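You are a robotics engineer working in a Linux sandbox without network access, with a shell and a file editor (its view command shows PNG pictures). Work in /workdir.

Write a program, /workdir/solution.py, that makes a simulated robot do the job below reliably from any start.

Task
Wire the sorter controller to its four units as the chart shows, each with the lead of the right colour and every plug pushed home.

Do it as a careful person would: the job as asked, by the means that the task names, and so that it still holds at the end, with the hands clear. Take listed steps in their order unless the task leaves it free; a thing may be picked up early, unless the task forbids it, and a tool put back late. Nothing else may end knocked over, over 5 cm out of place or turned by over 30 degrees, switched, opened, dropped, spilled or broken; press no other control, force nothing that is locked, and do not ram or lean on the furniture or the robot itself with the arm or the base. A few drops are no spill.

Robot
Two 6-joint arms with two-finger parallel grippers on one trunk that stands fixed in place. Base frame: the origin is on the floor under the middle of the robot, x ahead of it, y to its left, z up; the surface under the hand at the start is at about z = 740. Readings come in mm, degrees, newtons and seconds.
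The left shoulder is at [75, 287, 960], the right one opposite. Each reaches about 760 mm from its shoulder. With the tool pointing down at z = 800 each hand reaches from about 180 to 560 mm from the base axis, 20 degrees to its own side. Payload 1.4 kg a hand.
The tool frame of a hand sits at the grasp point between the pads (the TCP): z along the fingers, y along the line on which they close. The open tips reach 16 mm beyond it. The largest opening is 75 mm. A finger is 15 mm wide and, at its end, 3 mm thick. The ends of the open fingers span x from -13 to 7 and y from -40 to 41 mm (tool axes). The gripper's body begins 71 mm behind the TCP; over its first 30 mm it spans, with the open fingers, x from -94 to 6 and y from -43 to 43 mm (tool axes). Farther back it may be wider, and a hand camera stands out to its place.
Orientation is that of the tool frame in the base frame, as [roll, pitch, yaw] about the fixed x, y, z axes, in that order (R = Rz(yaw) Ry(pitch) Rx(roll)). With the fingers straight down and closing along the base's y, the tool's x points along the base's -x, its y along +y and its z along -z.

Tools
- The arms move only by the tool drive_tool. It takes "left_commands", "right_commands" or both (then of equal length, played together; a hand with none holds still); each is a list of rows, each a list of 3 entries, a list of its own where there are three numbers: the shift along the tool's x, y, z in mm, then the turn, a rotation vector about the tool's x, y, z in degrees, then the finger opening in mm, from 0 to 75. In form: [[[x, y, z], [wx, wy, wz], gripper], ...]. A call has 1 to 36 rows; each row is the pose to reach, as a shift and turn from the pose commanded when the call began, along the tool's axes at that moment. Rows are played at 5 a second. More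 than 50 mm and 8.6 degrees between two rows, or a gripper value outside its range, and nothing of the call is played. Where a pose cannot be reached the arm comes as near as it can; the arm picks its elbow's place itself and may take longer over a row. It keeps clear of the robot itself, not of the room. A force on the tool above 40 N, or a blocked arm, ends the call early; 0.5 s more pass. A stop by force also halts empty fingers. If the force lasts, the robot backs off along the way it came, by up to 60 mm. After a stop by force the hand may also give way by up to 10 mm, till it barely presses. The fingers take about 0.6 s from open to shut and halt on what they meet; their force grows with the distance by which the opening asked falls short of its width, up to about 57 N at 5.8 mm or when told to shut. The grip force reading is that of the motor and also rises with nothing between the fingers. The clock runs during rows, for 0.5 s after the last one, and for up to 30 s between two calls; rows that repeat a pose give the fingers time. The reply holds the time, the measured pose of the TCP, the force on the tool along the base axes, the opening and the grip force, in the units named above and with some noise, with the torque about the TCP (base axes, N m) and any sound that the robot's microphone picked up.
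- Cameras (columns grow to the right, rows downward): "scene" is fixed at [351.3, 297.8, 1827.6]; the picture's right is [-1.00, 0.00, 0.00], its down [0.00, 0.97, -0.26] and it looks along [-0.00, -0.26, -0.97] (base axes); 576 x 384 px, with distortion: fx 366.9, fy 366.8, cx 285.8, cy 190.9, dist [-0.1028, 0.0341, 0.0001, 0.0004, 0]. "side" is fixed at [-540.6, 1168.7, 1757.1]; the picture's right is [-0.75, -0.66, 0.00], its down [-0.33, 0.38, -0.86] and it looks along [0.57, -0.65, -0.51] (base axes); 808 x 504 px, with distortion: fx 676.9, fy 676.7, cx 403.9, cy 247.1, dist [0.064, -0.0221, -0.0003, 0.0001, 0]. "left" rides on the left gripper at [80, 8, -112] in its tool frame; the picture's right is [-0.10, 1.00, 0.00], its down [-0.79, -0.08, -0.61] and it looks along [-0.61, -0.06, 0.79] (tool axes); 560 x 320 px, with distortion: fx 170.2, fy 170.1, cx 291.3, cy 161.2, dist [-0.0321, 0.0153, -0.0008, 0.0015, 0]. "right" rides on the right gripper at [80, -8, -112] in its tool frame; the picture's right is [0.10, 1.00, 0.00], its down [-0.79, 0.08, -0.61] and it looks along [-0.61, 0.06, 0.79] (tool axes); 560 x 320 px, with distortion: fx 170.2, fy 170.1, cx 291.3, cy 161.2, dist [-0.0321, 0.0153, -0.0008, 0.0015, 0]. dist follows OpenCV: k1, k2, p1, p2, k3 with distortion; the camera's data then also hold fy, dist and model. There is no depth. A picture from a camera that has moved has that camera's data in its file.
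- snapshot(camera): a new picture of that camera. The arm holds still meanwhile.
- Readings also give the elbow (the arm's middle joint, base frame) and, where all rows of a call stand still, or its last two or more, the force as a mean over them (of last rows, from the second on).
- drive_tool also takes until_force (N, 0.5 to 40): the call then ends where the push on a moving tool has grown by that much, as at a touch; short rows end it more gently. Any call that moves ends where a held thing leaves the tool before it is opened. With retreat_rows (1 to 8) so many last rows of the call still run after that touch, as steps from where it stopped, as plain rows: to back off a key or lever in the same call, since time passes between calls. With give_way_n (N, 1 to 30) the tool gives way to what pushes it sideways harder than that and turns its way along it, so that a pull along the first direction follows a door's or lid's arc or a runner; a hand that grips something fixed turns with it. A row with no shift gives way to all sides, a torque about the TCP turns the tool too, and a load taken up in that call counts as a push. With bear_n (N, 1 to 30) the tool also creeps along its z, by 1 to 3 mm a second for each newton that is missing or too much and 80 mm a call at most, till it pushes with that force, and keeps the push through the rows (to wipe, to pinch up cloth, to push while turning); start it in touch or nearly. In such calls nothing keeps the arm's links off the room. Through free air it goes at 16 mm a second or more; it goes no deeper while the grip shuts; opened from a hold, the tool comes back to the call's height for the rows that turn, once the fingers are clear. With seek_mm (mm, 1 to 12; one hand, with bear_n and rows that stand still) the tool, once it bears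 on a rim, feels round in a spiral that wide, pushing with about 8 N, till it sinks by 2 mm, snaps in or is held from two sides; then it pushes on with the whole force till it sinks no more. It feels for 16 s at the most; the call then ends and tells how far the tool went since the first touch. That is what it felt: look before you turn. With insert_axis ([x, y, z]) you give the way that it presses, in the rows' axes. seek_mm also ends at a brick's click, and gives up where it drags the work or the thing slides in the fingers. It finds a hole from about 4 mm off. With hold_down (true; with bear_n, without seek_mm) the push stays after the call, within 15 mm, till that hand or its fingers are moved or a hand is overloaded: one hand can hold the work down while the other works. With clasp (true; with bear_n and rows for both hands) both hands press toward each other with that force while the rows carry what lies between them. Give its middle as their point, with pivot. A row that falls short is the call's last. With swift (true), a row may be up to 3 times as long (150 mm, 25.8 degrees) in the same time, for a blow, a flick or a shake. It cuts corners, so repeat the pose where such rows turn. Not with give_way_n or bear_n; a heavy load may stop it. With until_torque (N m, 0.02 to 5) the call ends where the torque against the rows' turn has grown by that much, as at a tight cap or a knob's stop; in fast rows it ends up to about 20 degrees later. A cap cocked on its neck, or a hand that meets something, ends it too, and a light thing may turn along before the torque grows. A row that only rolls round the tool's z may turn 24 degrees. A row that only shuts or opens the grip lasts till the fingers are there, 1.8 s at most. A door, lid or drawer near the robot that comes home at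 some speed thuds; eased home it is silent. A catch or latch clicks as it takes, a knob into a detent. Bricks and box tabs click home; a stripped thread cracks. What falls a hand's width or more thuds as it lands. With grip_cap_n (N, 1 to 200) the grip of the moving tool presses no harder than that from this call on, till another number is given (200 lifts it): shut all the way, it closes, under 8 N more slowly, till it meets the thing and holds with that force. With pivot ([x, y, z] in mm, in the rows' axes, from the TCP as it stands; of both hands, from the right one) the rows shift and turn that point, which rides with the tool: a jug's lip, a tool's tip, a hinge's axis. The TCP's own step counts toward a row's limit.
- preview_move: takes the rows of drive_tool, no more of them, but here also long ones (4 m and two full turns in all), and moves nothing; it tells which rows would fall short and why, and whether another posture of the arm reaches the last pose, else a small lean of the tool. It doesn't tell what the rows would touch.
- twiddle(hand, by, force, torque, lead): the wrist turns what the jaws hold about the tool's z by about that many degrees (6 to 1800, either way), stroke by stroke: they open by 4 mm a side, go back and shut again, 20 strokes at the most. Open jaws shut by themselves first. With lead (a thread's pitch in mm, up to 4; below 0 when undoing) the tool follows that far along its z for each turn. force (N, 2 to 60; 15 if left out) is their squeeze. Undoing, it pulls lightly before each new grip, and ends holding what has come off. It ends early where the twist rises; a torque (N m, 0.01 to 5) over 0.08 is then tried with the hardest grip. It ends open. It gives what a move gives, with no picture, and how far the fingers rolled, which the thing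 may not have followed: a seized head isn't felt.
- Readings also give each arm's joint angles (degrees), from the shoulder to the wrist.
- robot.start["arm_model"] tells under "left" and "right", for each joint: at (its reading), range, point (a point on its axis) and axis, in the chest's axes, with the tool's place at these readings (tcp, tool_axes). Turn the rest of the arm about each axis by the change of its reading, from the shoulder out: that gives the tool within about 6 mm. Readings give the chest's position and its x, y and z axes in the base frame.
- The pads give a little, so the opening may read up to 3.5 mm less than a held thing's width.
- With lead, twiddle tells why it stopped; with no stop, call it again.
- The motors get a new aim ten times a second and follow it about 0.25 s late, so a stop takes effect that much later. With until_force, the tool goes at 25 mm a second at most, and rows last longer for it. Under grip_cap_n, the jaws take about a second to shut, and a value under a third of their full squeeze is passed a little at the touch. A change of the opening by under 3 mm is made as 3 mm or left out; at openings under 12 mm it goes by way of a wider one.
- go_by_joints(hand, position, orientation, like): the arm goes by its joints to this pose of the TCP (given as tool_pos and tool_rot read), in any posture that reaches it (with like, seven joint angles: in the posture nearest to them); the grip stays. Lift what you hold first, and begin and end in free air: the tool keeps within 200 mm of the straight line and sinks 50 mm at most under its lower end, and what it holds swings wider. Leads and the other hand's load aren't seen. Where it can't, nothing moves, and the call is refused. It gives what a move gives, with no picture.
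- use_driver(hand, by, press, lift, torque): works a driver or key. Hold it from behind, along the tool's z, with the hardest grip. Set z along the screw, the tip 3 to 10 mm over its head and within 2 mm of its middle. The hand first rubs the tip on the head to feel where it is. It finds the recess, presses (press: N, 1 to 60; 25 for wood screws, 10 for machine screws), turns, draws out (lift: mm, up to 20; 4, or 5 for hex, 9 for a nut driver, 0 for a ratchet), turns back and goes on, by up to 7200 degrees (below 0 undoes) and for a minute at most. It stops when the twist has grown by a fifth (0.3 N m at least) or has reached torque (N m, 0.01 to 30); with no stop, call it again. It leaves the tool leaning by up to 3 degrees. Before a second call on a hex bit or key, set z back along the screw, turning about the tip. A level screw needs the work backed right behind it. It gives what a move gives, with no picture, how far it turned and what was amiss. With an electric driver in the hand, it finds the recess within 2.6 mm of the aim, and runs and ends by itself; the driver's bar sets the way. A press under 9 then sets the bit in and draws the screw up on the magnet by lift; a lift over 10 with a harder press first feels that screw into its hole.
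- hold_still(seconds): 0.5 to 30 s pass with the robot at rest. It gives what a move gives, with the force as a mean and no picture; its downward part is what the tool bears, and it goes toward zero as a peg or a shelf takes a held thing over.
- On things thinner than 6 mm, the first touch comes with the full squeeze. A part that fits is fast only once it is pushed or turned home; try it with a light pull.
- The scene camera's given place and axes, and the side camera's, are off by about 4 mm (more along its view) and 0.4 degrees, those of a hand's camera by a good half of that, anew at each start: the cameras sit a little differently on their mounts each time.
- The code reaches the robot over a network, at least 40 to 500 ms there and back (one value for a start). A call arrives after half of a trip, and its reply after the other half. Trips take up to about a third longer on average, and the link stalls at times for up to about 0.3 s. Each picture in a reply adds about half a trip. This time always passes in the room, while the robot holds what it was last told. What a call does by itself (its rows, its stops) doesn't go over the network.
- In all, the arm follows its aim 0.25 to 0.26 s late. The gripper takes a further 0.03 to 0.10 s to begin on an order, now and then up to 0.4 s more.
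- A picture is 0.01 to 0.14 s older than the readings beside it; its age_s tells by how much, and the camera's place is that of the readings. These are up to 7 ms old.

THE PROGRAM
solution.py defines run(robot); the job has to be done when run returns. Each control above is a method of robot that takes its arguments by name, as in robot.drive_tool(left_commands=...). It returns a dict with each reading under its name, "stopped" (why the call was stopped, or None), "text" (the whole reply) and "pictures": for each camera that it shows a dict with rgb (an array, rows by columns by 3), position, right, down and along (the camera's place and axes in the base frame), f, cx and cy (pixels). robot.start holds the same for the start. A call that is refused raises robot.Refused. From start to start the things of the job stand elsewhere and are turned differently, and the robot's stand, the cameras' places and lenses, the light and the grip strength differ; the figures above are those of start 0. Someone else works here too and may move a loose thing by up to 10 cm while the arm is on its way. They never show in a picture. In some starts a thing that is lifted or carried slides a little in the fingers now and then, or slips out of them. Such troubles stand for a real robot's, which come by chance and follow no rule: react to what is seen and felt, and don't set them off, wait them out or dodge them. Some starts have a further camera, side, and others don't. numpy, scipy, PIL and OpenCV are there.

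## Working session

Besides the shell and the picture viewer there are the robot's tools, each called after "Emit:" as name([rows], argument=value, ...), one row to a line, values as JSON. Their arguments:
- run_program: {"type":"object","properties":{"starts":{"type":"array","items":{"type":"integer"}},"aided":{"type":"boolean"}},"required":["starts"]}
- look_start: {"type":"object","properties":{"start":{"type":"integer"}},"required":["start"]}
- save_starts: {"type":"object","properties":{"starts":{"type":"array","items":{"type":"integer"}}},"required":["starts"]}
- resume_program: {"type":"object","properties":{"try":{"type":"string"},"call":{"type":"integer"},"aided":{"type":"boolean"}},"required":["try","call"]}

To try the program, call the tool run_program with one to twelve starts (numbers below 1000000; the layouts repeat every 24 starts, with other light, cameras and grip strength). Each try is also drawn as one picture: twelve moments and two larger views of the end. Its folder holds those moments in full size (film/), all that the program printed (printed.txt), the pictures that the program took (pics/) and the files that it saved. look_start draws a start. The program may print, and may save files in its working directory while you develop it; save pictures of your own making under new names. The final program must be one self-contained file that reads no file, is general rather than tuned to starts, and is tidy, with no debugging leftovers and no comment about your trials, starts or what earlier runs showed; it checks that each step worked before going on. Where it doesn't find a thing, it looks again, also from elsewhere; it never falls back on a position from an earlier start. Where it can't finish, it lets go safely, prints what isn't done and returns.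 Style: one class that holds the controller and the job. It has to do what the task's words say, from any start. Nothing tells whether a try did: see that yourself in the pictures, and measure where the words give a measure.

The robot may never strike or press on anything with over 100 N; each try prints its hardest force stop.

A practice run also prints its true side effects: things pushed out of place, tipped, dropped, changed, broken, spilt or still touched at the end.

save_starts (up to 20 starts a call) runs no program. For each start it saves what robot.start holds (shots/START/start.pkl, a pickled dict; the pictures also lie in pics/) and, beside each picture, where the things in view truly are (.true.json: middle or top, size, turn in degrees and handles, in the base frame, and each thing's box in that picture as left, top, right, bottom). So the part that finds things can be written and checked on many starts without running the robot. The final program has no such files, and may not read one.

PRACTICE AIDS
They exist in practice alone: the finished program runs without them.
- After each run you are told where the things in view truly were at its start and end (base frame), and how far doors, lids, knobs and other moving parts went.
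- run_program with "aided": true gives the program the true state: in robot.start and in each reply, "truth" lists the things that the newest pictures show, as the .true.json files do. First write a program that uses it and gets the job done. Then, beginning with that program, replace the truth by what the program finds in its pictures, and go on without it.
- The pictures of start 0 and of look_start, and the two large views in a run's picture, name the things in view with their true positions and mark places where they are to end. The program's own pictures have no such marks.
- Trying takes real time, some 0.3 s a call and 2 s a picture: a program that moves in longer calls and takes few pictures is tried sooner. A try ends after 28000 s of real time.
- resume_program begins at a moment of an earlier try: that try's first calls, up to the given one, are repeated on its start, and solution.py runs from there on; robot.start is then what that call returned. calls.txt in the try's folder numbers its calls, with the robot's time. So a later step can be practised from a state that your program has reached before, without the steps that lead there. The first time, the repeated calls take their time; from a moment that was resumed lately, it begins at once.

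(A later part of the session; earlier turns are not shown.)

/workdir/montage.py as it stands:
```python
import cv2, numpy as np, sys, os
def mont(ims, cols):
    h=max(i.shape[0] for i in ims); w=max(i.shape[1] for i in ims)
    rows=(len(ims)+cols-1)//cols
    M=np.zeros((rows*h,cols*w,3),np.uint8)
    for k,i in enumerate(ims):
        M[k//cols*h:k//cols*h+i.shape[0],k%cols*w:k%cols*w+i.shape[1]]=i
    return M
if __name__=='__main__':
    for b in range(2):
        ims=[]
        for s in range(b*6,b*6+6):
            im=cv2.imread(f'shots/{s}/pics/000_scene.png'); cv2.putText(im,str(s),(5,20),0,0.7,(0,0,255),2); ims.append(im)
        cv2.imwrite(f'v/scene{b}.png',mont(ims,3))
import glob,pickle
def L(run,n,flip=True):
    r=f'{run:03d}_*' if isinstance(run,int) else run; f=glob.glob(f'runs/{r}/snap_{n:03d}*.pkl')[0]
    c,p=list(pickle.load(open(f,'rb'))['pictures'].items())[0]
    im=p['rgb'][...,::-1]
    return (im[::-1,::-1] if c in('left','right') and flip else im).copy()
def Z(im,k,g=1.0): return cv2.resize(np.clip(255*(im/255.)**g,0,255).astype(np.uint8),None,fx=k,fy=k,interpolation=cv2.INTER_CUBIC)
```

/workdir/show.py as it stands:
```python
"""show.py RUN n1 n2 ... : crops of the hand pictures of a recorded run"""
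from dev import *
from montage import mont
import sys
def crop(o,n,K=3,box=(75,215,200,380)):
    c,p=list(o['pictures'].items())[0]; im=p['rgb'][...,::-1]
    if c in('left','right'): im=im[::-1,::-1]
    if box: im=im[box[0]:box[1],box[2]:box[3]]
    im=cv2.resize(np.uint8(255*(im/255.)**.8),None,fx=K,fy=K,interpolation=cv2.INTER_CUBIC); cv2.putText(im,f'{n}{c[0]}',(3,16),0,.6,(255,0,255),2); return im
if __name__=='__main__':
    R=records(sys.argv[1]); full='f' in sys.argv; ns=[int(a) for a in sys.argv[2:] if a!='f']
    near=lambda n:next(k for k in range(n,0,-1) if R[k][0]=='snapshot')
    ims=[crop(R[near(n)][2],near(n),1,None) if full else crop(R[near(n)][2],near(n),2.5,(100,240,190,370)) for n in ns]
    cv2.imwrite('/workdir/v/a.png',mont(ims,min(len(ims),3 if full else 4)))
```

Emit:
run_program(starts=[24,25,27,29,31,33,35,36,38,41,43,44], aided=true)

```text
start 24: the program ran to its end; ended at 442 s after 263 calls; force stops 1, the hardest at 40 N; side effects: none; picture: runs/025_start24/film.png
truly, at the start (base frame, mm): yellow lead middle [353.0, 197.0, 743.0]; yellow plug middle [455.0, 386.0, 747.0], turned -94.0 degrees; yellow plug middle [429.0, -3.0, 747.0], turned -94.0 degrees; red lead middle [392.0, 200.0, 743.0]; red plug middle [458.0, 343.0, 747.0], turned -91.0 degrees; red plug middle [451.0, 53.0, 747.0], turned -91.0 degrees; white lead middle [414.0, -306.0, 743.0]; white plug middle [458.0, -80.0, 747.0], turned -78.0 degrees; white plug middle [538.0, -462.0, 747.0], turned -78.0 degrees; blue lead middle [430.0, -294.0, 743.0]; blue plug middle [530.0, -171.0, 747.0], turned -105.0 degrees; blue plug middle [454.0, -451.0, 747.0], turned -105.0 degrees; scrap tray middle [558.0, 530.0, 755.0], turned -90.0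 degrees; hand wheel middle [368.0, 735.0, 748.0], turned -90.0 degrees
truly, at the end (base frame, mm): yellow lead middle [354.0, 96.0, 755.0]; yellow plug middle [476.0, 245.0, 778.0], turned -90.0 degrees; yellow plug middle [475.0, -20.0, 778.0], turned -90.0 degrees; red lead middle [396.0, 11.0, 759.0]; red plug middle [474.0, 140.0, 778.0], turned -90.0 degrees; red plug middle [473.0, -120.0, 778.0], turned -91.0 degrees; white lead middle [360.0, -137.0, 754.0]; white plug middle [473.0, 30.0, 778.0], turned -91.0 degrees; white plug middle [473.0, -230.0, 777.0], turned -91.0 degrees; blue lead middle [399.0, -203.0, 759.0]; blue plug middle [475.0, -70.0, 778.0], turned -91.0 degrees; blue plug middle [474.0, -335.0, 778.0], turned -90.0 degrees; sorting cup middle [493.0, -585.0, 762.0], turned -90.0 degrees; bearing ball middle [397.0, -663.0, 761.0], turned -90.0 degrees; bearing ball middle [439.0, -663.0, 761.0], turned -90.0 degrees; scrap tray middle [558.0, 530.0, 755.0], turned -90.0 degrees
All eight plugs are home.

start 25: the program ran to its end; ended at 474 s after 268 calls; force stops 0; side effects: none; picture: runs/025_start25/film.png
truly, at the start (base frame, mm): yellow lead middle [309.0, 313.0, 716.0]; yellow plug middle [405.0, 492.0, 749.0], turned -95.0 degrees; yellow plug middle [371.0, 103.0, 750.0], turned -112.0 degrees; red lead middle [442.0, 374.0, 743.0]; red plug middle [548.0, 491.0, 747.0], turned -109.0 degrees; red plug middle [454.0, 217.0, 747.0], turned -109.0 degrees; white lead middle [463.0, -142.0, 743.0]; white plug middle [510.0, 67.0, 747.0], turned -79.0 degrees; white plug middle [587.0, -316.0, 747.0], turned -79.0 degrees; blue lead middle [510.0, -148.0, 743.0]; blue plug middle [502.0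, 14.0, 747.0], turned -63.0 degrees; blue plug middle [635.0, -243.0, 747.0], turned -63.0 degrees
truly, at the end (base frame, mm): yellow lead middle [398.0, 260.0, 757.0]; yellow plug middle [525.0, 395.0, 778.0], turned -90.0 degrees; yellow plug middle [526.0, 130.0, 778.0], turned -90.0 degrees; red lead middle [443.0, 160.0, 765.0]; red plug middle [523.0, 290.0, 777.0], turned -90.0 degrees; red plug middle [523.0, 30.0, 777.0], turned -90.0 degrees; white lead middle [397.0, 46.0, 756.0]; white plug middle [524.0, 180.0, 778.0], turned -90.0 degrees; white plug middle [524.0, -80.0, 778.0], turned -91.0 degrees; blue lead middle [448.0, -56.0, 758.0]; blue plug middle [526.0, 80.0, 778.0], turned -90.0 degrees; blue plug middle [525.0, -185.0, 778.0], turned -90.0 degrees; bearing ball middle [447.0, -513.0, 761.0], turned -90.0 degrees; bearing ball middle [447.0, -555.0, 761.0], turned -90.0 degrees; bearing ball middle [489.0, -513.0, 761.0], turned -90.0 degrees; bearing ball middle [447.0, -597.0, 761.0], turned -90.0 degrees
All eight plugs are home.

start 27: the program ran to its end; ended at 554 s after 379 calls; force stops 0; side effects: none; picture: runs/025_start27/film.png
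truly, at the start (base frame, mm): yellow lead middle [304.0, 208.0, 743.0]; yellow plug middle [350.0, 418.0, 747.0], turned -78.0 degrees; yellow plug middle [433.0, 37.0, 747.0], turned -78.0 degrees; red lead middle [355.0, 263.0, 743.0]; red plug middle [424.0, 405.0, 747.0], turned -93.0 degrees; red plug middle [411.0, 115.0, 747.0], turned -93.0 degrees; white lead middle [248.0, -222.0, 707.0]; white plug middle [294.0, -14.0, 755.0], turned -67.0 degrees; white plug middle [346.0, -398.0, 749.0], turned -84.0 degrees; blue lead middle [317.0, -152.0, 743.0]; blue plug middle [417.0, -29.0, 747.0], turned -105.0 degrees; blue plug middle [341.0, -309.0, 747.0], turned -105.0 degrees
truly, at the end (base frame, mm): yellow lead middle [349.0, 169.0, 755.0]; yellow plug middle [476.0, 295.0, 778.0], turned -90.0 degrees; yellow plug middle [476.0, 30.0, 778.0], turned -90.0 degrees; red lead middle [394.0, 60.0, 765.0]; red plug middle [474.0, 190.0, 777.0], turned -90.0 degrees; red plug middle [473.0, -70.0, 778.0], turned -90.0 degrees; white lead middle [247.0, 169.0, 570.0]; white plug middle [345.0, 143.0, 757.0], turned 22.0 degrees; white plug middle [249.0, 176.0, 315.0], turned -166.0 degrees; blue lead middle [400.0, -153.0, 758.0]; blue plug middle [475.0, -20.0, 778.0], turned -90.0 degrees; blue plug middle [475.0, -285.0, 778.0], turned -90.0 degrees; bearing ball middle [397.0, -613.0, 761.0], turned -90.0 degrees; sorting cup middle [493.0, -535.0, 762.0], turned -90.0 degrees; bearing ball middle [439.0, -613.0, 761.0], turned -90.0 degrees; bearing ball middle [397.0, -655.0, 761.0], turned -90.0 degrees
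Not plugged home: A, BELT

start 29: the program ran to its end; ended at 453 s after 280 calls; force stops 0; side effects: none; picture: runs/025_start29/film.png
truly, at the start (base frame, mm): yellow lead middle [457.0, 245.0, 743.0]; yellow plug middle [589.0, 415.0, 747.0], turned -103.0 degrees; yellow plug middle [498.0, 43.0, 747.0], turned -97.0 degrees; red lead middle [408.0, 224.0, 744.0]; red plug middle [416.0, 380.0, 747.0], turned -72.0 degrees; red plug middle [513.0, 101.0, 747.0], turned -76.0 degrees; white lead middle [314.0, -193.0, 727.0]; white plug middle [396.0, 2.0, 748.0], turned -87.0 degrees; white plug middle [400.0, -387.0, 747.0], turned -92.0 degrees; blue lead middle [519.0, -259.0, 743.0]; blue plug middle [602.0, -125.0, 747.0], turned -99.0 degrees; blue plug middle [564.0, -412.0, 747.0], turned -98.0 degrees
truly, at the end (base frame, mm): yellow lead middle [399.0, 171.0, 754.0]; yellow plug middle [525.0, 295.0, 778.0], turned -90.0 degrees; yellow plug middle [525.0, 30.0, 778.0], turned -90.0 degrees; red lead middle [445.0, 60.0, 763.0]; red plug middle [524.0, 190.0, 778.0], turned -91.0 degrees; red plug middle [524.0, -70.0, 778.0], turned -90.0 degrees; white lead middle [397.0, -48.0, 756.0]; white plug middle [524.0, 80.0, 778.0], turned -91.0 degrees; white plug middle [524.0, -180.0, 778.0], turned -90.0 degrees; blue lead middle [430.0, -149.0, 754.0]; blue plug middle [465.0, -2.0, 749.0], turned -84.0 degrees; blue plug middle [525.0, -285.0, 778.0], turned -90.0 degrees; bearing ball middle [447.0, -613.0, 761.0], turned -90.0 degrees; bearing ball middle [489.0, -613.0, 761.0], turned -90.0 degrees; sorting cup middle [543.0, -535.0, 762.0], turned -90.0 degrees; bearing ball middle [447.0, -655.0, 761.0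], turned -90.0 degrees
Not plugged home: C

start 31: the program ran to its end; ended at 387 s after 225 calls; force stops 0; side effects: none; picture: runs/025_start31/film.png
truly, at the start (base frame, mm): yellow lead middle [379.0, 231.0, 744.0]; yellow plug middle [496.0, 415.0, 747.0], turned -99.0 degrees; yellow plug middle [432.0, 30.0, 747.0], turned -99.0 degrees; red lead middle [357.0, 239.0, 743.0]; red plug middle [391.0, 393.0, 747.0], turned -79.0 degrees; red plug middle [446.0, 108.0, 747.0], turned -79.0 degrees; white lead middle [293.0, -195.0, 743.0]; white plug middle [412.0, -17.0, 747.0], turned -100.0 degrees; white plug middle [346.0, -402.0, 747.0], turned -100.0 degrees; blue lead middle [407.0, -260.0, 743.0]; blue plug middle [430.0, -103.0, 747.0], turned -74.0 degrees; blue plug middle [509.0, -382.0, 747.0], turned -74.0 degrees
truly, at the end (base frame, mm): yellow lead middle [380.0, 138.0, 762.0]; yellow plug middle [476.0, 295.0, 778.0], turned -90.0 degrees; yellow plug middle [475.0, 30.0, 778.0], turned -90.0 degrees; red lead middle [393.0, 61.0, 767.0]; red plug middle [474.0, 190.0, 778.0], turned -90.0 degrees; red plug middle [473.0, -70.0, 778.0], turned -91.0 degrees; white lead middle [347.0, -51.0, 755.0]; white plug middle [474.0, 80.0, 778.0], turned -90.0 degrees; white plug middle [474.0, -180.0, 778.0], turned -89.0 degrees; blue lead middle [399.0, -153.0, 760.0]; blue plug middle [475.0, -20.0, 778.0], turned -90.0 degrees; blue plug middle [475.0, -285.0, 778.0], turned -90.0 degrees; bearing ball middle [397.0, -613.0, 761.0], turned -90.0 degrees; bearing ball middle [439.0, -613.0, 761.0], turned -90.0 degrees; sorting cup middle [493.0, -535.0, 762.0], turned -90.0 degrees; bearing ball middle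 [397.0, -655.0, 761.0], turned -90.0 degrees
All eight plugs are home.

start 33: the program ran to its end; ended at 398 s after 253 calls; force stops 1, the hardest at 40 N; side effects: none; picture: runs/025_start33/film.png
truly, at the start (base frame, mm): yellow lead middle [267.0, 246.0, 736.0]; yellow plug middle [391.0, 420.0, 747.0], turned -101.0 degrees; yellow plug middle [316.0, 36.0, 748.0], turned -102.0 degrees; red lead middle [379.0, 222.0, 743.0]; red plug middle [416.0, 375.0, 747.0], turned -80.0 degrees; red plug middle [465.0, 89.0, 747.0], turned -80.0 degrees; white lead middle [354.0, -214.0, 743.0]; white plug middle [429.0, -8.0, 747.0], turned -85.0 degrees; white plug middle [463.0, -396.0, 747.0], turned -85.0 degrees; blue lead middle [269.0, -158.0, 742.0]; blue plug middle [312.0, -6.0, 747.0], turned -82.0 degrees; blue plug middle [354.0, -293.0, 747.0], turned -82.0 degrees; wiring chart middle [727.0, -71.0, 873.0], turned -97.0 degrees
truly, at the end (base frame, mm): yellow lead middle [349.0, 169.0, 755.0]; yellow plug middle [476.0, 295.0, 778.0], turned -90.0 degrees; yellow plug middle [475.0, 30.0, 778.0], turned -90.0 degrees; red lead middle [394.0, 60.0, 763.0]; red plug middle [473.0, 190.0, 777.0], turned -90.0 degrees; red plug middle [474.0, -70.0, 778.0], turned -90.0 degrees; white lead middle [346.0, -59.0, 756.0]; white plug middle [474.0, 80.0, 778.0], turned -90.0 degrees; white plug middle [473.0, -181.0, 778.0], turned -88.0 degrees; blue lead middle [399.0, -152.0, 759.0]; blue plug middle [475.0, -20.0, 778.0], turned -90.0 degrees; blue plug middle [474.0, -285.0, 778.0], turned -90.0 degrees; bearing ball middle [397.0, -613.0, 761.0], turned -90.0 degrees; sorting cup middle [493.0, -535.0, 762.0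], turned -90.0 degrees; bearing ball middle [439.0, -613.0, 761.0], turned -90.0 degrees; bearing ball middle [397.0, -655.0, 761.0], turned -90.0 degrees
All eight plugs are home.

start 35: the program ran to its end; ended at 494 s after 299 calls; force stops 0; side effects: none; picture: runs/025_start35/film.png
truly, at the start (base frame, mm): yellow lead middle [408.0, 293.0, 743.0]; yellow plug middle [548.0, 458.0, 747.0], turned -105.0 degrees; yellow plug middle [437.0, 84.0, 747.0], turned -103.0 degrees; red lead middle [313.0, 262.0, 743.0]; red plug middle [356.0, 413.0, 747.0], turned -82.0 degrees; red plug middle [396.0, 129.0, 747.0], turned -80.0 degrees; white lead middle [313.0, -185.0, 745.0]; white plug middle [392.0, -6.0, 747.0], turned -99.0 degrees; white plug middle [401.0, -366.0, 747.0], turned -80.0 degrees; blue lead middle [304.0, -95.0, 744.0]; blue plug middle [343.0, 48.0, 747.0], turned -89.0 degrees; blue plug middle [399.0, -206.0, 747.0], turned -66.0 degrees
truly, at the end (base frame, mm): yellow lead middle [356.0, 232.0, 755.0]; yellow plug middle [475.0, 345.0, 778.0], turned -90.0 degrees; yellow plug middle [476.0, 80.0, 778.0], turned -90.0 degrees; red lead middle [394.0, 110.0, 765.0]; red plug middle [473.0, 240.0, 778.0], turned -91.0 degrees; red plug middle [474.0, -20.0, 778.0], turned -90.0 degrees; white lead middle [386.0, -25.0, 758.0]; white plug middle [474.0, 130.0, 778.0], turned -91.0 degrees; white plug middle [474.0, -130.0, 778.0], turned -90.0 degrees; blue lead middle [398.0, -103.0, 759.0]; blue plug middle [476.0, 30.0, 778.0], turned -90.0 degrees; blue plug middle [475.0, -235.0, 778.0], turned -91.0 degrees; bearing ball middle [397.0, -563.0, 761.0], turned -90.0 degrees; bearing ball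 middle [439.0, -563.0, 761.0], turned -90.0 degrees; bearing ball middle [397.0, -605.0, 761.0], turned -90.0 degrees; sorting cup middle [493.0, -485.0, 762.0], turned -90.0 degrees
All eight plugs are home.

start 36: the program ran to its end; ended at 355 s after 222 calls; force stops 0; side effects: none; picture: runs/025_start36/film.png
truly, at the start (base frame, mm): yellow lead middle [305.0, 224.0, 717.0]; yellow plug middle [398.0, 406.0, 749.0], turned -92.0 degrees; yellow plug middle [382.0, 33.0, 749.0], turned -95.0 degrees; red lead middle [410.0, 169.0, 743.0]; red plug middle [439.0, 324.0, 747.0], turned -77.0 degrees; red plug middle [504.0, 42.0, 747.0], turned -77.0 degrees; white lead middle [338.0, -176.0, 743.0]; white plug middle [455.0, -2.0, 747.0], turned -102.0 degrees; white plug middle [398.0, -380.0, 747.0], turned -97.0 degrees; blue lead middle [421.0, -234.0, 743.0]; blue plug middle [482.0, -87.0, 747.0], turned -89.0 degrees; blue plug middle [489.0, -377.0, 747.0], turned -89.0 degrees
truly, at the end (base frame, mm): yellow lead middle [398.0, 161.0, 757.0]; yellow plug middle [525.0, 295.0, 778.0], turned -90.0 degrees; yellow plug middle [525.0, 30.0, 778.0], turned -90.0 degrees; red lead middle [446.0, 59.0, 759.0]; red plug middle [524.0, 190.0, 778.0], turned -89.0 degrees; red plug middle [524.0, -70.0, 778.0], turned -90.0 degrees; white lead middle [397.0, -50.0, 757.0]; white plug middle [523.0, 80.0, 778.0], turned -90.0 degrees; white plug middle [523.0, -180.0, 779.0], turned -90.0 degrees; blue lead middle [450.0, -153.0, 759.0]; blue plug middle [525.0, -20.0, 778.0], turned -90.0 degrees; blue plug middle [525.0, -285.0, 778.0], turned -89.0 degrees; bearing ball middle [447.0, -613.0, 761.0], turned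 -90.0 degrees; bearing ball middle [489.0, -613.0, 761.0], turned -90.0 degrees; bearing ball middle [447.0, -655.0, 761.0], turned -90.0 degrees; sorting cup middle [543.0, -535.0, 762.0], turned -90.0 degrees
All eight plugs are home.

start 38: the program ran to its end; ended at 421 s after 264 calls; force stops 0; side effects: none; picture: runs/025_start38/film.png
truly, at the start (base frame, mm): yellow lead middle [311.0, 210.0, 743.0]; yellow plug middle [384.0, 411.0, 747.0], turned -85.0 degrees; yellow plug middle [415.0, 22.0, 747.0], turned -85.0 degrees; red lead middle [468.0, 325.0, 743.0]; red plug middle [583.0, 432.0, 747.0], turned -114.0 degrees; red plug middle [466.0, 167.0, 747.0], turned -114.0 degrees; white lead middle [336.0, -221.0, 743.0]; white plug middle [443.0, -36.0, 747.0], turned -96.0 degrees; white plug middle [403.0, -424.0, 747.0], turned -96.0 degrees; blue lead middle [364.0, -241.0, 743.0]; blue plug middle [428.0, -96.0, 747.0], turned -90.0 degrees; blue plug middle [428.0, -386.0, 747.0], turned -90.0 degrees; wiring chart middle [712.0, -118.0, 873.0], turned -101.0 degrees
truly, at the end (base frame, mm): yellow lead middle [348.0, 165.0, 756.0]; yellow plug middle [475.0, 295.0, 778.0], turned -90.0 degrees; yellow plug middle [475.0, 30.0, 778.0], turned -90.0 degrees; red lead middle [393.0, 59.0, 767.0]; red plug middle [474.0, 190.0, 777.0], turned -90.0 degrees; red plug middle [473.0, -70.0, 778.0], turned -89.0 degrees; white lead middle [347.0, -52.0, 755.0]; white plug middle [474.0, 80.0, 778.0], turned -90.0 degrees; white plug middle [473.0, -180.0, 777.0], turned -89.0 degrees; blue lead middle [399.0, -153.0, 759.0]; blue plug middle [475.0, -20.0, 778.0], turned -90.0 degrees; blue plug middle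 [475.0, -285.0, 778.0], turned -90.0 degrees; bearing ball middle [397.0, -613.0, 761.0], turned -90.0 degrees; bearing ball middle [439.0, -613.0, 761.0], turned -90.0 degrees; sorting cup middle [493.0, -535.0, 762.0], turned -90.0 degrees; bearing ball middle [397.0, -655.0, 761.0], turned -90.0 degrees
All eight plugs are home.

start 41: the program ran to its end; ended at 555 s after 338 calls; force stops 0; side effects: none; picture: runs/025_start41/film.png
truly, at the start (base frame, mm): yellow lead middle [370.0, 317.0, 743.0]; yellow plug middle [473.0, 503.0, 747.0], turned -94.0 degrees; yellow plug middle [441.0, 114.0, 747.0], turned -95.0 degrees; red lead middle [320.0, 243.0, 744.0]; red plug middle [442.0, 336.0, 747.0], turned -122.0 degrees; red plug middle [316.0, 89.0, 747.0], turned -112.0 degrees; white lead middle [315.0, -31.0, 743.0]; white plug middle [409.0, 165.0, 747.0], turned -96.0 degrees; white plug middle [372.0, -223.0, 747.0], turned -96.0 degrees; blue lead middle [358.0, -180.0, 743.0]; blue plug middle [377.0, -17.0, 747.0], turned -71.0 degrees; blue plug middle [473.0, -291.0, 747.0], turned -71.0 degrees
truly, at the end (base frame, mm): yellow lead middle [348.0, 263.0, 756.0]; yellow plug middle [476.0, 395.0, 778.0], turned -91.0 degrees; yellow plug middle [476.0, 130.0, 778.0], turned -90.0 degrees; red lead middle [429.0, 154.0, 782.0]; red plug middle [473.0, 289.0, 778.0], turned -88.0 degrees; red plug middle [473.0, 31.0, 778.0], turned -94.0 degrees; white lead middle [356.0, 22.0, 757.0]; white plug middle [474.0, 180.0, 778.0], turned -91.0 degrees; white plug middle [474.0, -80.0, 778.0], turned -89.0 degrees; blue lead middle [396.0, -56.0, 758.0]; blue plug middle [475.0, 80.0, 778.0], turned -90.0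 degrees; blue plug middle [475.0, -185.0, 778.0], turned -90.0 degrees; bearing ball middle [397.0, -513.0, 761.0], turned -90.0 degrees; bearing ball middle [397.0, -555.0, 761.0], turned -90.0 degrees; bearing ball middle [439.0, -513.0, 761.0], turned -90.0 degrees; bearing ball middle [439.0, -555.0, 761.0], turned -90.0 degrees
All eight plugs are home.

start 43: the program ran to its end; ended at 390 s after 244 calls; force stops 0; side effects: none; picture: runs/025_start43/film.png
truly, at the start (base frame, mm): yellow lead middle [363.0, 182.0, 743.0]; yellow plug middle [435.0, 384.0, 747.0], turned -85.0 degrees; yellow plug middle [468.0, -5.0, 747.0], turned -85.0 degrees; red lead middle [421.0, 200.0, 743.0]; red plug middle [477.0, 347.0, 747.0], turned -87.0 degrees; red plug middle [490.0, 58.0, 747.0], turned -87.0 degrees; white lead middle [329.0, -224.0, 741.0]; white plug middle [460.0, -56.0, 747.0], turned -104.0 degrees; white plug middle [366.0, -434.0, 747.0], turned -104.0 degrees; blue lead middle [461.0, -319.0, 743.0]; blue plug middle [463.0, -160.0, 747.0], turned -67.0 degrees; blue plug middle [577.0, -427.0, 747.0], turned -67.0 degrees; hand wheel middle [418.0, 735.0, 748.0], turned -90.0 degrees; scrap tray middle [608.0, 530.0, 755.0], turned -90.0 degrees
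truly, at the end (base frame, mm): yellow lead middle [398.0, 110.0, 756.0]; yellow plug middle [526.0, 245.0, 778.0], turned -90.0 degrees; yellow plug middle [525.0, -20.0, 778.0], turned -90.0 degrees; red lead middle [447.0, 11.0, 758.0]; red plug middle [523.0, 140.0, 778.0], turned -92.0 degrees; red plug middle [523.0, -120.0, 777.0], turned -90.0 degrees; white lead middle [397.0, -98.0, 757.0]; white plug middle [524.0, 30.0, 778.0], turned -91.0 degrees; white plug middle [524.0, -230.0, 778.0], turned -90.0 degrees; blue lead middle [449.0, -203.0, 758.0]; blue plug middle [525.0, -70.0, 778.0], turned -90.0 degrees; blue plug middle [525.0, -335.0, 778.0], turned -90.0 degrees; bearing ball middle [447.0, -663.0, 761.0], turned -90.0 degrees; sorting cup middle [543.0, -585.0, 762.0], turned -90.0 degrees; bearing ball middle [489.0, -663.0, 761.0], turned -90.0 degrees; bearing ball middle [447.0, -705.0, 761.0], turned -90.0 degrees
All eight plugs are home.

start 44: the program ran to its end; ended at 571 s after 335 calls; force stops 0; side effects: none; picture: runs/025_start44/film.png
truly, at the start (base frame, mm): yellow lead middle [335.0, 225.0, 743.0]; yellow plug middle [429.0, 418.0, 747.0], turned -91.0 degrees; yellow plug middle [419.0, 28.0, 747.0], turned -91.0 degrees; red lead middle [422.0, 160.0, 743.0]; red plug middle [455.0, 314.0, 747.0], turned -79.0 degrees; red plug middle [513.0, 30.0, 747.0], turned -79.0 degrees; white lead middle [362.0, -220.0, 743.0]; white plug middle [472.0, -37.0, 747.0], turned -97.0 degrees; white plug middle [426.0, -424.0, 747.0], turned -97.0 degrees; blue lead middle [374.0, -226.0, 743.0]; blue plug middle [438.0, -81.0, 747.0], turned -90.0 degrees; blue plug middle [440.0, -371.0,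 747.0], turned -90.0 degrees
truly, at the end (base frame, mm): yellow lead middle [399.0, 157.0, 756.0]; yellow plug middle [525.0, 295.0, 778.0], turned -91.0 degrees; yellow plug middle [526.0, 30.0, 778.0], turned -90.0 degrees; red lead middle [445.0, 61.0, 766.0]; red plug middle [524.0, 190.0, 778.0], turned -91.0 degrees; red plug middle [524.0, -70.0, 778.0], turned -91.0 degrees; white lead middle [400.0, -48.0, 756.0]; white plug middle [524.0, 80.0, 778.0], turned -91.0 degrees; white plug middle [524.0, -180.0, 778.0], turned -90.0 degrees; blue lead middle [450.0, -153.0, 758.0]; blue plug middle [525.0, -20.0, 778.0], turned -90.0 degrees; blue plug middle [525.0, -285.0, 778.0], turned -90.0 degrees; bearing ball middle [447.0, -613.0, 761.0], turned -90.0 degrees; bearing ball middle [489.0, -613.0, 761.0], turned -90.0 degrees; bearing ball middle [447.0, -655.0, 761.0], turned -90.0 degrees; sorting cup middle [543.0, -535.0, 762.0], turned -90.0 degrees
All eight plugs are home.
```

```bash
cd /workdir; python3 sm.py '025*' | cut -c1-260
```

```text
025_start24 
 13 shift C: haul right 7 pinch3.6 26BXc ok, 52DXc ok, 
 77 A: haul right 11 pinch3.2 92C ok, 119GATES ok, 144SENSOR ok, 
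 168 COUNTER: r w15.0 f p22 STOP(stopped in row 7 (right hand) p27! p16! 
 196 A: lXc w15.0 f f p22 f f p22! 230BELT[38,1,30,-2,12] ok, 
END 441.6 [] Counter() Counter({'C': 1, 'B': 0, 'D': 0, 'A': 0, 'GATES': 0, 'SENSOR': 0, 'COUNTER': 0, 'BELT': 0})
025_start25 
 13 shift COUNTER: haul right 4 pinch3.2 
 27 B: l w18.5 41A ok, 
 64 C: l[38,1,26,-2,0] w14.9 f f p22 f p22 p27! 93D ok, 
 116 B: l w14.8 f p22 p27 seatB,2.4,0.76,1.00 
 138 push again B: w14.8 p22! 152GATES ok, 175SENSOR ok, 208COUNTER ok, 235BELT[38,1,30,0,12] ok, 
END 474.2 [] Counter({'B': 1}) Counter({'COUNTER': 1, 'B': 0, 'A': 0, 'C': 0, 'D': 0, 'GATES': 0, 'SENSOR': 0, 'BELT': 0})
025_start27 
 13 A: l[3,0,34,0,0] w15.4 put[-28,230 37C ok, 
 73 A: l[3,0,34,0,0] 
 85 A: l[-6,0,34,0,0] 99BXc ok, 126D ok, 
 150 COUNTER: r[38,0,34,0,0] w15.0 f p22 p27 seatCOUNTER,1.5,0.91,0.00 
 177 push again COUNTER: w15.4 p22! 
 192 A: l[-6,0,34,0,0] 204SENSOR[38,0,34,0,0] ok, 229GATES ok, 
 255 A: no haul [0.4 
 339 BELT: l[3,0,34,0,0] w13.1 put[-28,140 
 360 BELT: l w19.8 
END 553.6 ['A', 'BELT'] Counter({'A': 7, 'BELT': 7}) Counter({'A': 0, 'C': 0, 'B': 0, 'D': 0, 'COUNTER': 0, 'SENSOR': 0, 'GATES': 0, 'BELT': 0})
025_start29 
 13 C: haul right 22 pinch0.0 
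 25 C: haul right 22 pinch0.0 37B ok, 60D ok, 87A ok, 110GATES ok, 134BELT ok, 
 157 C: haul right 21 pinch0.0 170SENSOR ok, 
 195 C: haul right 23 pinch0.0 
 207 COUNTER: r w14.7 pitch-4 f p22! 
 230 C: haul right 8 pinch3.0 STOP(stopped in row 3 (right hand) 
 245 C: haul right 6 pinch3.6 
 260 C: rXc w1.8 
END 453.0 ['C'] Counter({'C': 7}) Counter({'C': 0, 'B': 0, 'D': 0, 'A': 0, 'GATES': 0, 'BELT': 0, 'SENSOR': 0, 'COUNTER': 0})
025_start31 14B ok, 37DXc ok, 66Ab ok, 96CXc ok, 122COUNTER ok, 
 145 BELT: r w15.0 f p22! seatBELT,-0.6,0.46,1.00 170SENSOR ok, 
 195 GATES: l[38,0,34,0,0] w16.0 f f p22! 
END 386.6 [] Counter() Counter({'B': 0, 'D': 0, 'A': 0, 'C': 0, 'COUNTER': 0, 'BELT': 0, 'SENSOR': 0, 'GATES': 0})
025_start33 
 14 B: l[12,0,34,0,0] w15.2 put[-28,30 
 30 shift C: l[12,0,34,0,0] w14.8 put[-28,140 46B ok, 69D ok, 94A[38,1,30,-2,0]b ok, 121C ok, 
 148 COUNTER: r STOP(stopped in row 1 (right hand) w14.8 f p22! 175BELT ok, 199GATES ok, 222SENSOR ok, 
END 398.2 [] Counter() Counter({'C': 1, 'B': 0, 'D': 0, 'A': 0, 'COUNTER': 0, 'BELT': 0, 'GATES': 0, 'SENSOR': 0})
025_start35 
 14 shift SENSOR: l w15.0 put[-28,400 32C[31,0,34,0,0] ok, 55B[38,1,30,0,0]Xc ok, 
 80 shift D: l w14.8 put[-28,120 
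 96 A: haul right 8 pinch3.8 
 111 A: l w15.1 pitch-5 f p22 p27! 
 135 D: lXc w14.8 f p22! seatC,2.8,0.77,1.00 
 158 push again C: w14.8 p22 176SENSOR ok, 
 202 COUNTER: r w15.1 f p22 f f p22! 228BELT ok, 
 252 GATES: l[22,0,34,0,0]Xc w15.0 put[-28,220 270GATES ok, 
END 493.6 [] Counter() Counter({'SENSOR': 1, 'D': 1, 'C': 0, 'B': 0, 'A': 0, 'COUNTER': 0, 'BELT': 0, 'GATES': 0})
025_start36 14A ok, 38CXc ok, 64D ok, 88B ok, 115COUNTER ok, 139BELT ok, 163GATES ok, 189SENSOR ok, 
END 355.0 [] Counter() Counter({'A': 0, 'C': 0, 'D': 0, 'B': 0, 'COUNTER': 0, 'BELT': 0, 'GATES': 0, 'SENSOR': 0})
025_start38 
 16 shift GATES: l w15.0 put[-28,360 36B ok, 60A ok, 
 84 C: rXc w15.0 f p22 p27 seatC,4.4,0.85,1.00 
 110 push again C: w15.0 p22! 
 125 D: l[38,1,34,0,-12] w15.0 pitch-4 f p22! 155COUNTER ok, 179BELT[38,0,34,0,0] ok, 205GATES ok, 232SENSOR[38,0,34,0,0] ok, 
END 420.7 [] Counter() Counter({'GATES': 1, 'B': 0, 'A': 0, 'C': 0, 'D': 0, 'COUNTER': 0, 'BELT': 0, 'SENSOR': 0})
025_start41 
 14 D: l[12,0,34,0,0] w15.2 put[-28,-70 31A ok, 
 55 B: l w15.2 pitch10 f p22! 81D ok, 
 109 C: l 
 123 C: l 139GATES ok, 163SENSOR ok, 
 190 C: l 205BELT ok, 
 229 C: haul right 3 pinch3.7 243COUNTER ok, 
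 272 C: lXc w15.2 pitch-12 f f f f p22 p27 seatC,2.1,0.39,-1.00 302C ok, 
END 554.5 [] Counter({'C': 4}) Counter({'D': 0, 'A': 0, 'B': 0, 'C': 0, 'GATES': 0, 'SENSOR': 0, 'BELT': 0, 'COUNTER': 0})
025_start43 
 13 shift BELT: r[38,0,34,0,0] w15.1 put[-28,-345 
 30 shift A: l w15.1 put[-28,230 47B ok, 70DXc ok, 96A[38,1,30,-2,0] ok, 120C ok, 144COUNTER ok, 168GATES ok, 191SENSOR ok, 215BELT ok, 
END 390.3 [] Counter() Counter({'BELT': 1, 'A': 1, 'B': 0, 'D': 0, 'C': 0, 'COUNTER': 0, 'GATES': 0, 'SENSOR': 0})
025_start44 
 17 shift D: r w14.9 put[-28,-135 
 34 B: l 49A ok, 
 72 C: lXc STOP(stopped in row 3 (left hand)) w0.0 92C ok, 
 117 D: rXc w15.2 pitch-5 f p22 p27! 143COUNTER[38,1,30,0,0] ok, 
 171 BELT: r 179GATES ok, 
 202 B: lb 221SENSOR ok, 246BELT ok, 
 271 B: lXc w2.2 
 289 B: haul left 10 pinch3.4 302B ok, 
END 570.9 [] Counter({'B': 3, 'C': 1, 'BELT': 1}) Counter({'D': 1, 'B': 0, 'A': 0, 'C': 0, 'COUNTER': 0, 'BELT': 0, 'GATES': 0, 'SENSOR': 0})
```

```bash
cd /workdir && sed -n '5,/^99 ==/p' runs/025_start27/log.txt | grep -v 'suits\|trim\|seat\|push\|feel\|heard' | cut -c1-190; python3 t_truth.py 025_start27 w 0 200 | cut -c1-150 | head -30
```

```text
11 view right [-175.1 -372.4 116.5] 0.96 w*1.8(-125,-400,7,0) w1.9(-174,-11,22,0) y2.2(-125,415,11,0) y2.0(-42,34,13,0) b*1.9(-133,-314,-13,0) b2.0(-57,-34,-11,0) r2.1(-61,109,-2,0) r2.1(-50
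13 view right [-175.8 -10.6 112.8] 0.97 w*1.8(-176,-16,14,0) w1.8(-125,-400,7,0) y*2.2(-41,33,11,0) y2.2(-125,415,11,0) b*2.1(-57,-35,-14,0) b1.9(-133,-314,-13,0) r*1.9(-62,110,-1,0) r2.1(-5
13 == connect A 24.2
13 pick {'hand': 'left', 'tilt': 3, 'slant': 0, 'creep': 0, 'opening': 34, 'aside': 0, 'roll': 0, 'crossed': False} -7 0.00
18    follow 0.93 [-174.5 -16.4 7.1][16.3 -0.1 -0.7]0.69 [-174.6 -16.4 7.2][16.5 -0.0 -0.9]0.71 1.99
20    follow 0.92 [-173.7 -15.6 7.1][17.0 -0.5 -0.7]0.87 [-179.1 -17.4 7.0][16.2 -0.2 -0.0]0.72 1.88
22    miss [-0.4 0.7 4.0] [-2.2, 0.9, 4.0]
24    miss [-0.5 0.5 4.0] [-1.0, 0.4, 4.9]
26    miss [-0.5 0.6 4.1] [-0.2, 0.0, 4.7]
27    shut 15.4 51.0
28    grip [0.4 -0.1 1.8] [-0.0 -1.2 -0.0] 0.60 tip [-23.6 2.3 -4.5] row 0.92
28 put down [-28.0 230.0 15.5] 4
35 view left [-128.1 35.5 112.2] 0.96 w1.8(-125,-400,7,0) w1.5(-28,228,0,0) y*2.2(-42,33,9,0) y2.2(-125,415,11,0) b*2.2(-57,-36,-17,0) b1.9(-133,-314,-13,0) r*2.0(-62,111,-1,0) r2.1(-50,399,
37 view left [-143.0 -35.9 111.6] 0.97 w1.8(-125,-400,7,0) w1.5(-28,228,0,0) y*2.3(-41,32,9,0) y2.2(-125,415,11,0) b*2.1(-57,-35,-14,0) b1.9(-133,-314,-13,0) r*2.0(-62,111,-1,0) r2.1(-50,399
37 == connect C 58.6
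37 pick {'hand': 'left', 'tilt': 38, 'slant': 1, 'creep': 0, 'opening': 34, 'aside': 0, 'roll': 0, 'crossed': False} 15 0.02
40    follow 0.95 [-56.4 -36.0 7.1][-14.8 0.3 0.5]0.86 [-55.6 -36.2 7.1][-14.7 1.3 0.3]0.86 2.08
42    follow 0.89 [-55.7 -36.0 7.1][-14.5 1.5 0.4]0.89 [-54.2 -36.4 7.0][-14.3 3.4 0.1]0.95 2.15
44    miss [3.4 -0.4 1.8] [0.0, 1.1, 1.7]
45    shut 15.4 51.3
46    grip [-0.0 -0.0 0.7] [-0.1 0.1 -0.0] 0.74 tip [-19.4 0.9 -5.7] row 0.86
48    grip [-0.3 0.0 -0.2] [-0.1 -0.7 -0.0] 0.63 tip [-19.0 1.1 -5.7] row 0.90
61 view left [-126.4 34.4 111.1] 0.95 w1.8(-125,-400,7,0) y*2.2(-42,33,8,0) y2.2(-125,415,11,0) b1.9(-133,-314,-13,0) r*2.1(-62,110,-2,0) r2.1(-50,399,-2,0)
63 view left [-64.4 128.0 112.8] 0.92 w1.8(-125,-400,7,0) y*2.1(-42,32,8,0) y2.2(-125,415,11,0) b1.9(-133,-314,-13,0) r*2.0(-62,110,-3,0) r2.1(-50,399,-2,0)
65 view left [-175.3 129.9 111.8] 0.95 w1.8(-125,-400,7,0) y2.2(-125,415,11,0) y2.1(-42,32,8,0) b1.9(-133,-314,-13,0) r*2.2(-62,110,-3,0) r2.1(-50,399,-2,0)
67 view left [-65.3 -0.7 113.4] 0.94 w1.8(-125,-400,7,0) y*2.1(-42,33,9,0) y2.2(-125,415,11,0) b1.9(-133,-314,-13,0) r2.2(-62,110,-3,0) r2.1(-50,399,-2,0)
69 view left [-63.5 260.2 111.2] 0.93 w1.8(-125,-400,7,0) y2.2(-125,415,11,0) y2.1(-42,33,9,0) b1.9(-133,-314,-13,0) r*2.1(-62,109,-3,0) r*1.9(-49,400,0,0)
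71 view left [-175.6 0.3 110.7] 0.94 w1.8(-125,-400,7,0) y*2.2(-41,34,12,0) y2.2(-125,415,11,0) b1.9(-133,-314,-13,0) r*2.0(-62,111,-1,0) r1.9(-49,400,0,0)
73 view left [-175.1 262.1 113.9] 0.93 w1.8(-125,-400,7,0) w*1.4(-189,217,0,0) y*2.1(-125,415,14,0) y2.2(-41,34,12,0) b1.9(-133,-314,-13,0) r*2.0(-62,109,-4,0) r*1.9(-49,400,1,0)
73 == connect A 110.2
73 pick {'hand': 'left', 'tilt': 3, 'slant': 0, 'creep': 0, 'opening': 34, 'aside': 0, 'roll': 0, 'crossed': False} -32 0.00
76    follow 0.90 [-188.0 218.0 7.0][3.2 -0.3 0.1]0.48 [-188.2 218.8 7.1][6.0 -0.1 0.4]0.69 1.78
78    follow 0.79 [-188.1 219.6 7.1][6.4 -0.2 -0.1]0.55 [-188.1 219.8 7.1][6.8 -0.2 -0.0]0.57 1.58
80    miss [-1.0 0.8 6.9] [-0.3, 0.4, 13.8]
85 view left [-173.6 220.0 112.5] 0.93 w*1.5(-189,222,10,0) w1.8(-125,-400,7,0) y*2.1(-125,415,14,0) y2.2(-41,34,12,0) b1.9(-133,-314,-13,0) r*2.1(-62,109,-5,0) r*2.0(-49,400,0,0)
85 == connect A 126.5
85 pick {'hand': 'left', 'tilt': -6, 'slant': 0, 'creep': 0, 'opening': 34, 'aside': 0, 'roll': 0, 'crossed': False} -31 0.00
88    follow 0.88 [-188.7 220.8 7.0][10.3 -0.2 0.2]0.54 [-189.0 223.2 7.0][16.2 -0.3 0.6]0.57 1.60
90    follow 0.85 [-187.9 220.9 7.1][10.6 -0.2 -0.1]0.41 [-189.4 219.7 7.0][8.4 0.1 -0.3]0.44 1.55
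92    miss [-0.4 0.1 7.1] [0.0, 0.2, 11.4]
97 view left [-147.9 109.6 112.2] 0.93 w1.8(-125,-400,7,0) w1.5(-189,222,10,0) y*2.1(-41,32,6,0) y2.1(-125,415,14,0) b1.9(-133,-314,-13,0) r*2.2(-62,110,-3,0) r2.0(-49,400,0,0)
99 view left [-126.4 32.6 112.7] 0.94 w1.8(-125,-400,7,0) w1.5(-189,222,10,0) y*2.2(-41,33,9,0) y2.1(-125,415,14,0) b1.9(-133,-314,-13,0) r*2.0(-62,110,-1,0) r2.0(-49,400,0,0)
99 == connect B 145.3
0 w(-181,-15,19|23,24) w(-128,-402,9|6,-3) ; 27 w(-181,-19,18|16,25) ; 29 w(-41,228,39|-2,41) w(-250,299,-324|170,-88) ; 30 w(-41,228,39|-2,41) w(-261
```

View /workdir/runs/025_start27/film.png

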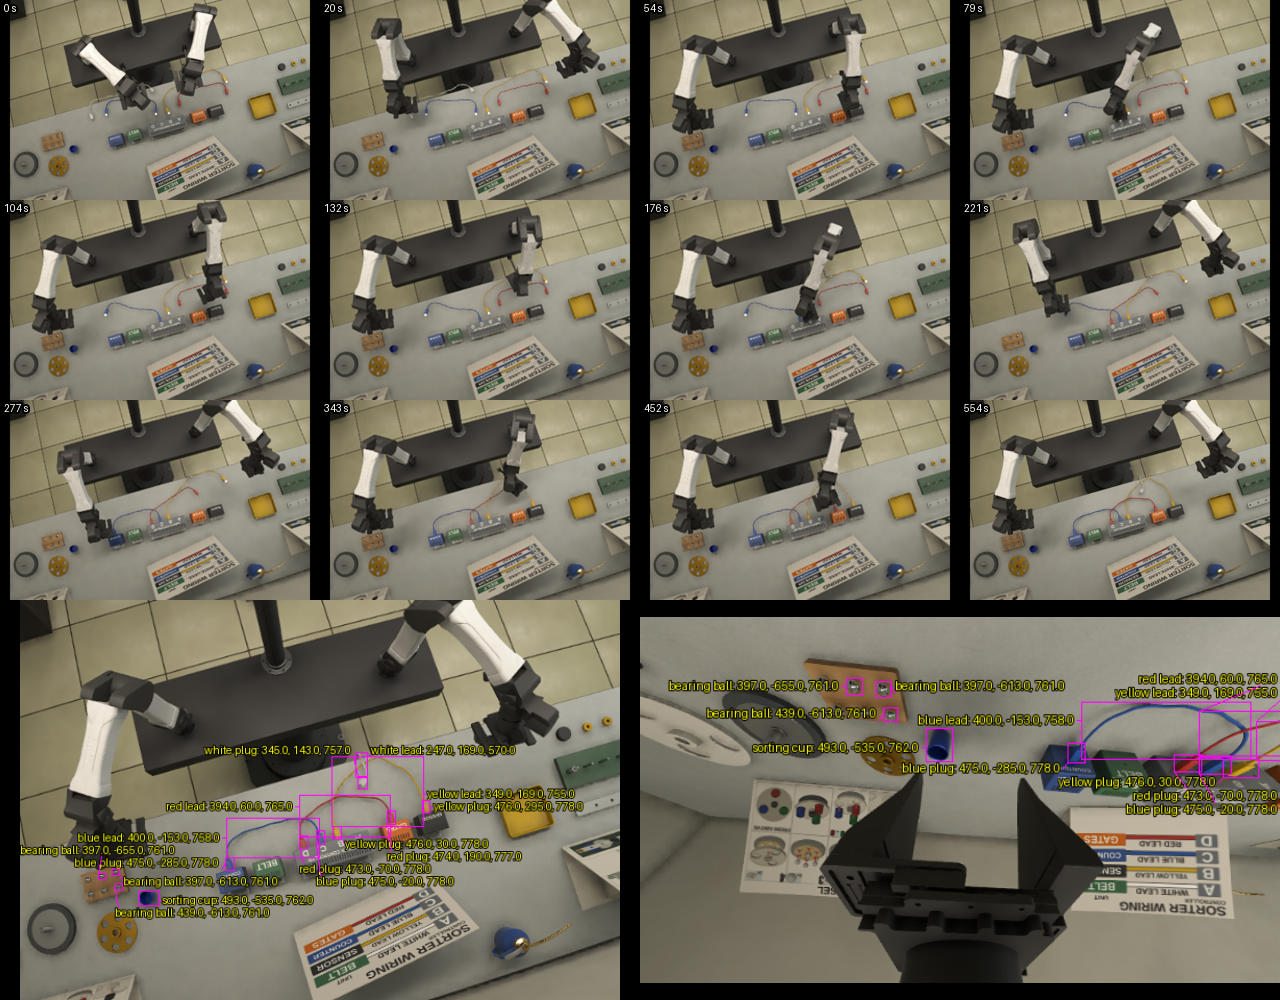

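```bash
cd /workdir && sed -n '/^13 view/,/^37 ==/p' runs/025_start29/log.txt | cut -c1-210; sed -n '/^230 ==/,$p' runs/025_start29/log.txt | grep -v view | cut -c1-170; python3 show.py 025_start29 13 17 19 21 230 260 f
```

```text
13 view right [-44.0 -132.3 112.8] 0.91 w1.7(-124,-391,1,0) w1.6(-127,-2,0,0) y*2.0(-26,41,0,0) y1.6(63,410,-7,0) b*1.7(74,-131,-6,0) b1.4(38,-421,-20,0) r2.1(-10,97,12,0) r2.0(-107,378,17,0)
13 == connect C 24.0
13 haul right 22 [-15.7 -237.8 83.7 0.9] 0 25 -26
20    pinch 0.0 [-11.8 -237.1 1.3]
21    pinched {'white': 0.0, 'yellow': 0.0, 'blue': 0.1, 'red': 0.0}
25 view right [-44.8 -130.4 112.4] 0.91 w1.7(-124,-391,1,0) w1.6(-127,-2,0,0) y*1.9(-27,38,-8,0) y1.6(63,410,-7,0) b*1.8(73,-130,-4,0) b1.4(38,-421,-20,0) r2.1(-10,97,12,0) r2.0(-107,378,17,0)
25 == connect C 44.8
25 haul right 22 [-14.0 -237.4 83.2 0.9] -35 40 -14
31    pinch 0.0 [-11.3 -237.8 1.5]
32    pinched {'white': 0.0, 'yellow': 0.0, 'blue': 0.23, 'red': 0.0}
37 view left [-114.8 36.4 112.5] 0.96 w1.7(-124,-391,1,0) w1.6(-127,-2,0,0) y*2.3(-26,38,-4,0) y1.6(63,410,-7,0) b1.8(73,-130,-4,0) b1.4(38,-421,-20,0) r*2.2(-10,97,14,0) r2.0(-107,378,17,0)
37 == connect B 66.8
230 == connect C 377.0
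230 haul right 8 [-28.1 -110.8 11.4 1.0] 0 40 14
236    pinch 3.0 [-27.8 -110.3 0.3]
237    pinched {'white': 0.0, 'yellow': 0.0, 'blue': 0.64, 'red': 0.0}
238    STOP stopped in row 3 (right hand): the held thing left the tool; the commanded pose is now the measured one
245 == connect C 397.3
245 haul right 6 [-24.6 -108.4 3.0 0.9] 0 40 14
252    pinch 3.6 [-22.1 -107.5 -0.5]
253    pinched {'white': 0.0, 'yellow': 0.0, 'blue': 0.6, 'red': 0.0}
260 == connect C 419.4
260 pick {'hand': 'right', 'tilt': 38, 'slant': 1, 'creep': 27.0, 'opening': 34, 'aside': 0, 'roll': 0, 'crossed': True} 8 0.17
263    follow 0.67 [-57.8 -0.8 7.1][7.6 0.6 -0.2]0.74 [-56.1 0.4 6.9][9.8 2.2 1.3]0.80 1.43
265    follow 0.64 [-56.9 -0.6 7.3][7.4 -0.1 -0.6]0.94
269    miss [1.3 -0.3 -1.9] [-1.1, -1.5, 1.3]
270    shut 1.8 53.8
274    seat BELT 0.2 0.73 1.00 row 0.72
274    seat COUNTER -0.2 0.79 0.00 row 0.72
276    seat A -0.2 0.72 1.00 row 0.70
276    seat B -1.0 0.72 1.00 row 0.70
276    seat D -0.3 0.88 1.00 row 0.70
279    seat SENSOR 0.2 0.91 1.00 row 0.79
279    seat GATES 0.6 0.93 1.00 row 0.79
END 453.0 ['C'] Counter({'C': 7}) Counter({'C': 0, 'B': 0, 'D': 0, 'A': 0, 'GATES': 0, 'BELT': 0, 'SENSOR': 0, 'COUNTER': 0})
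```

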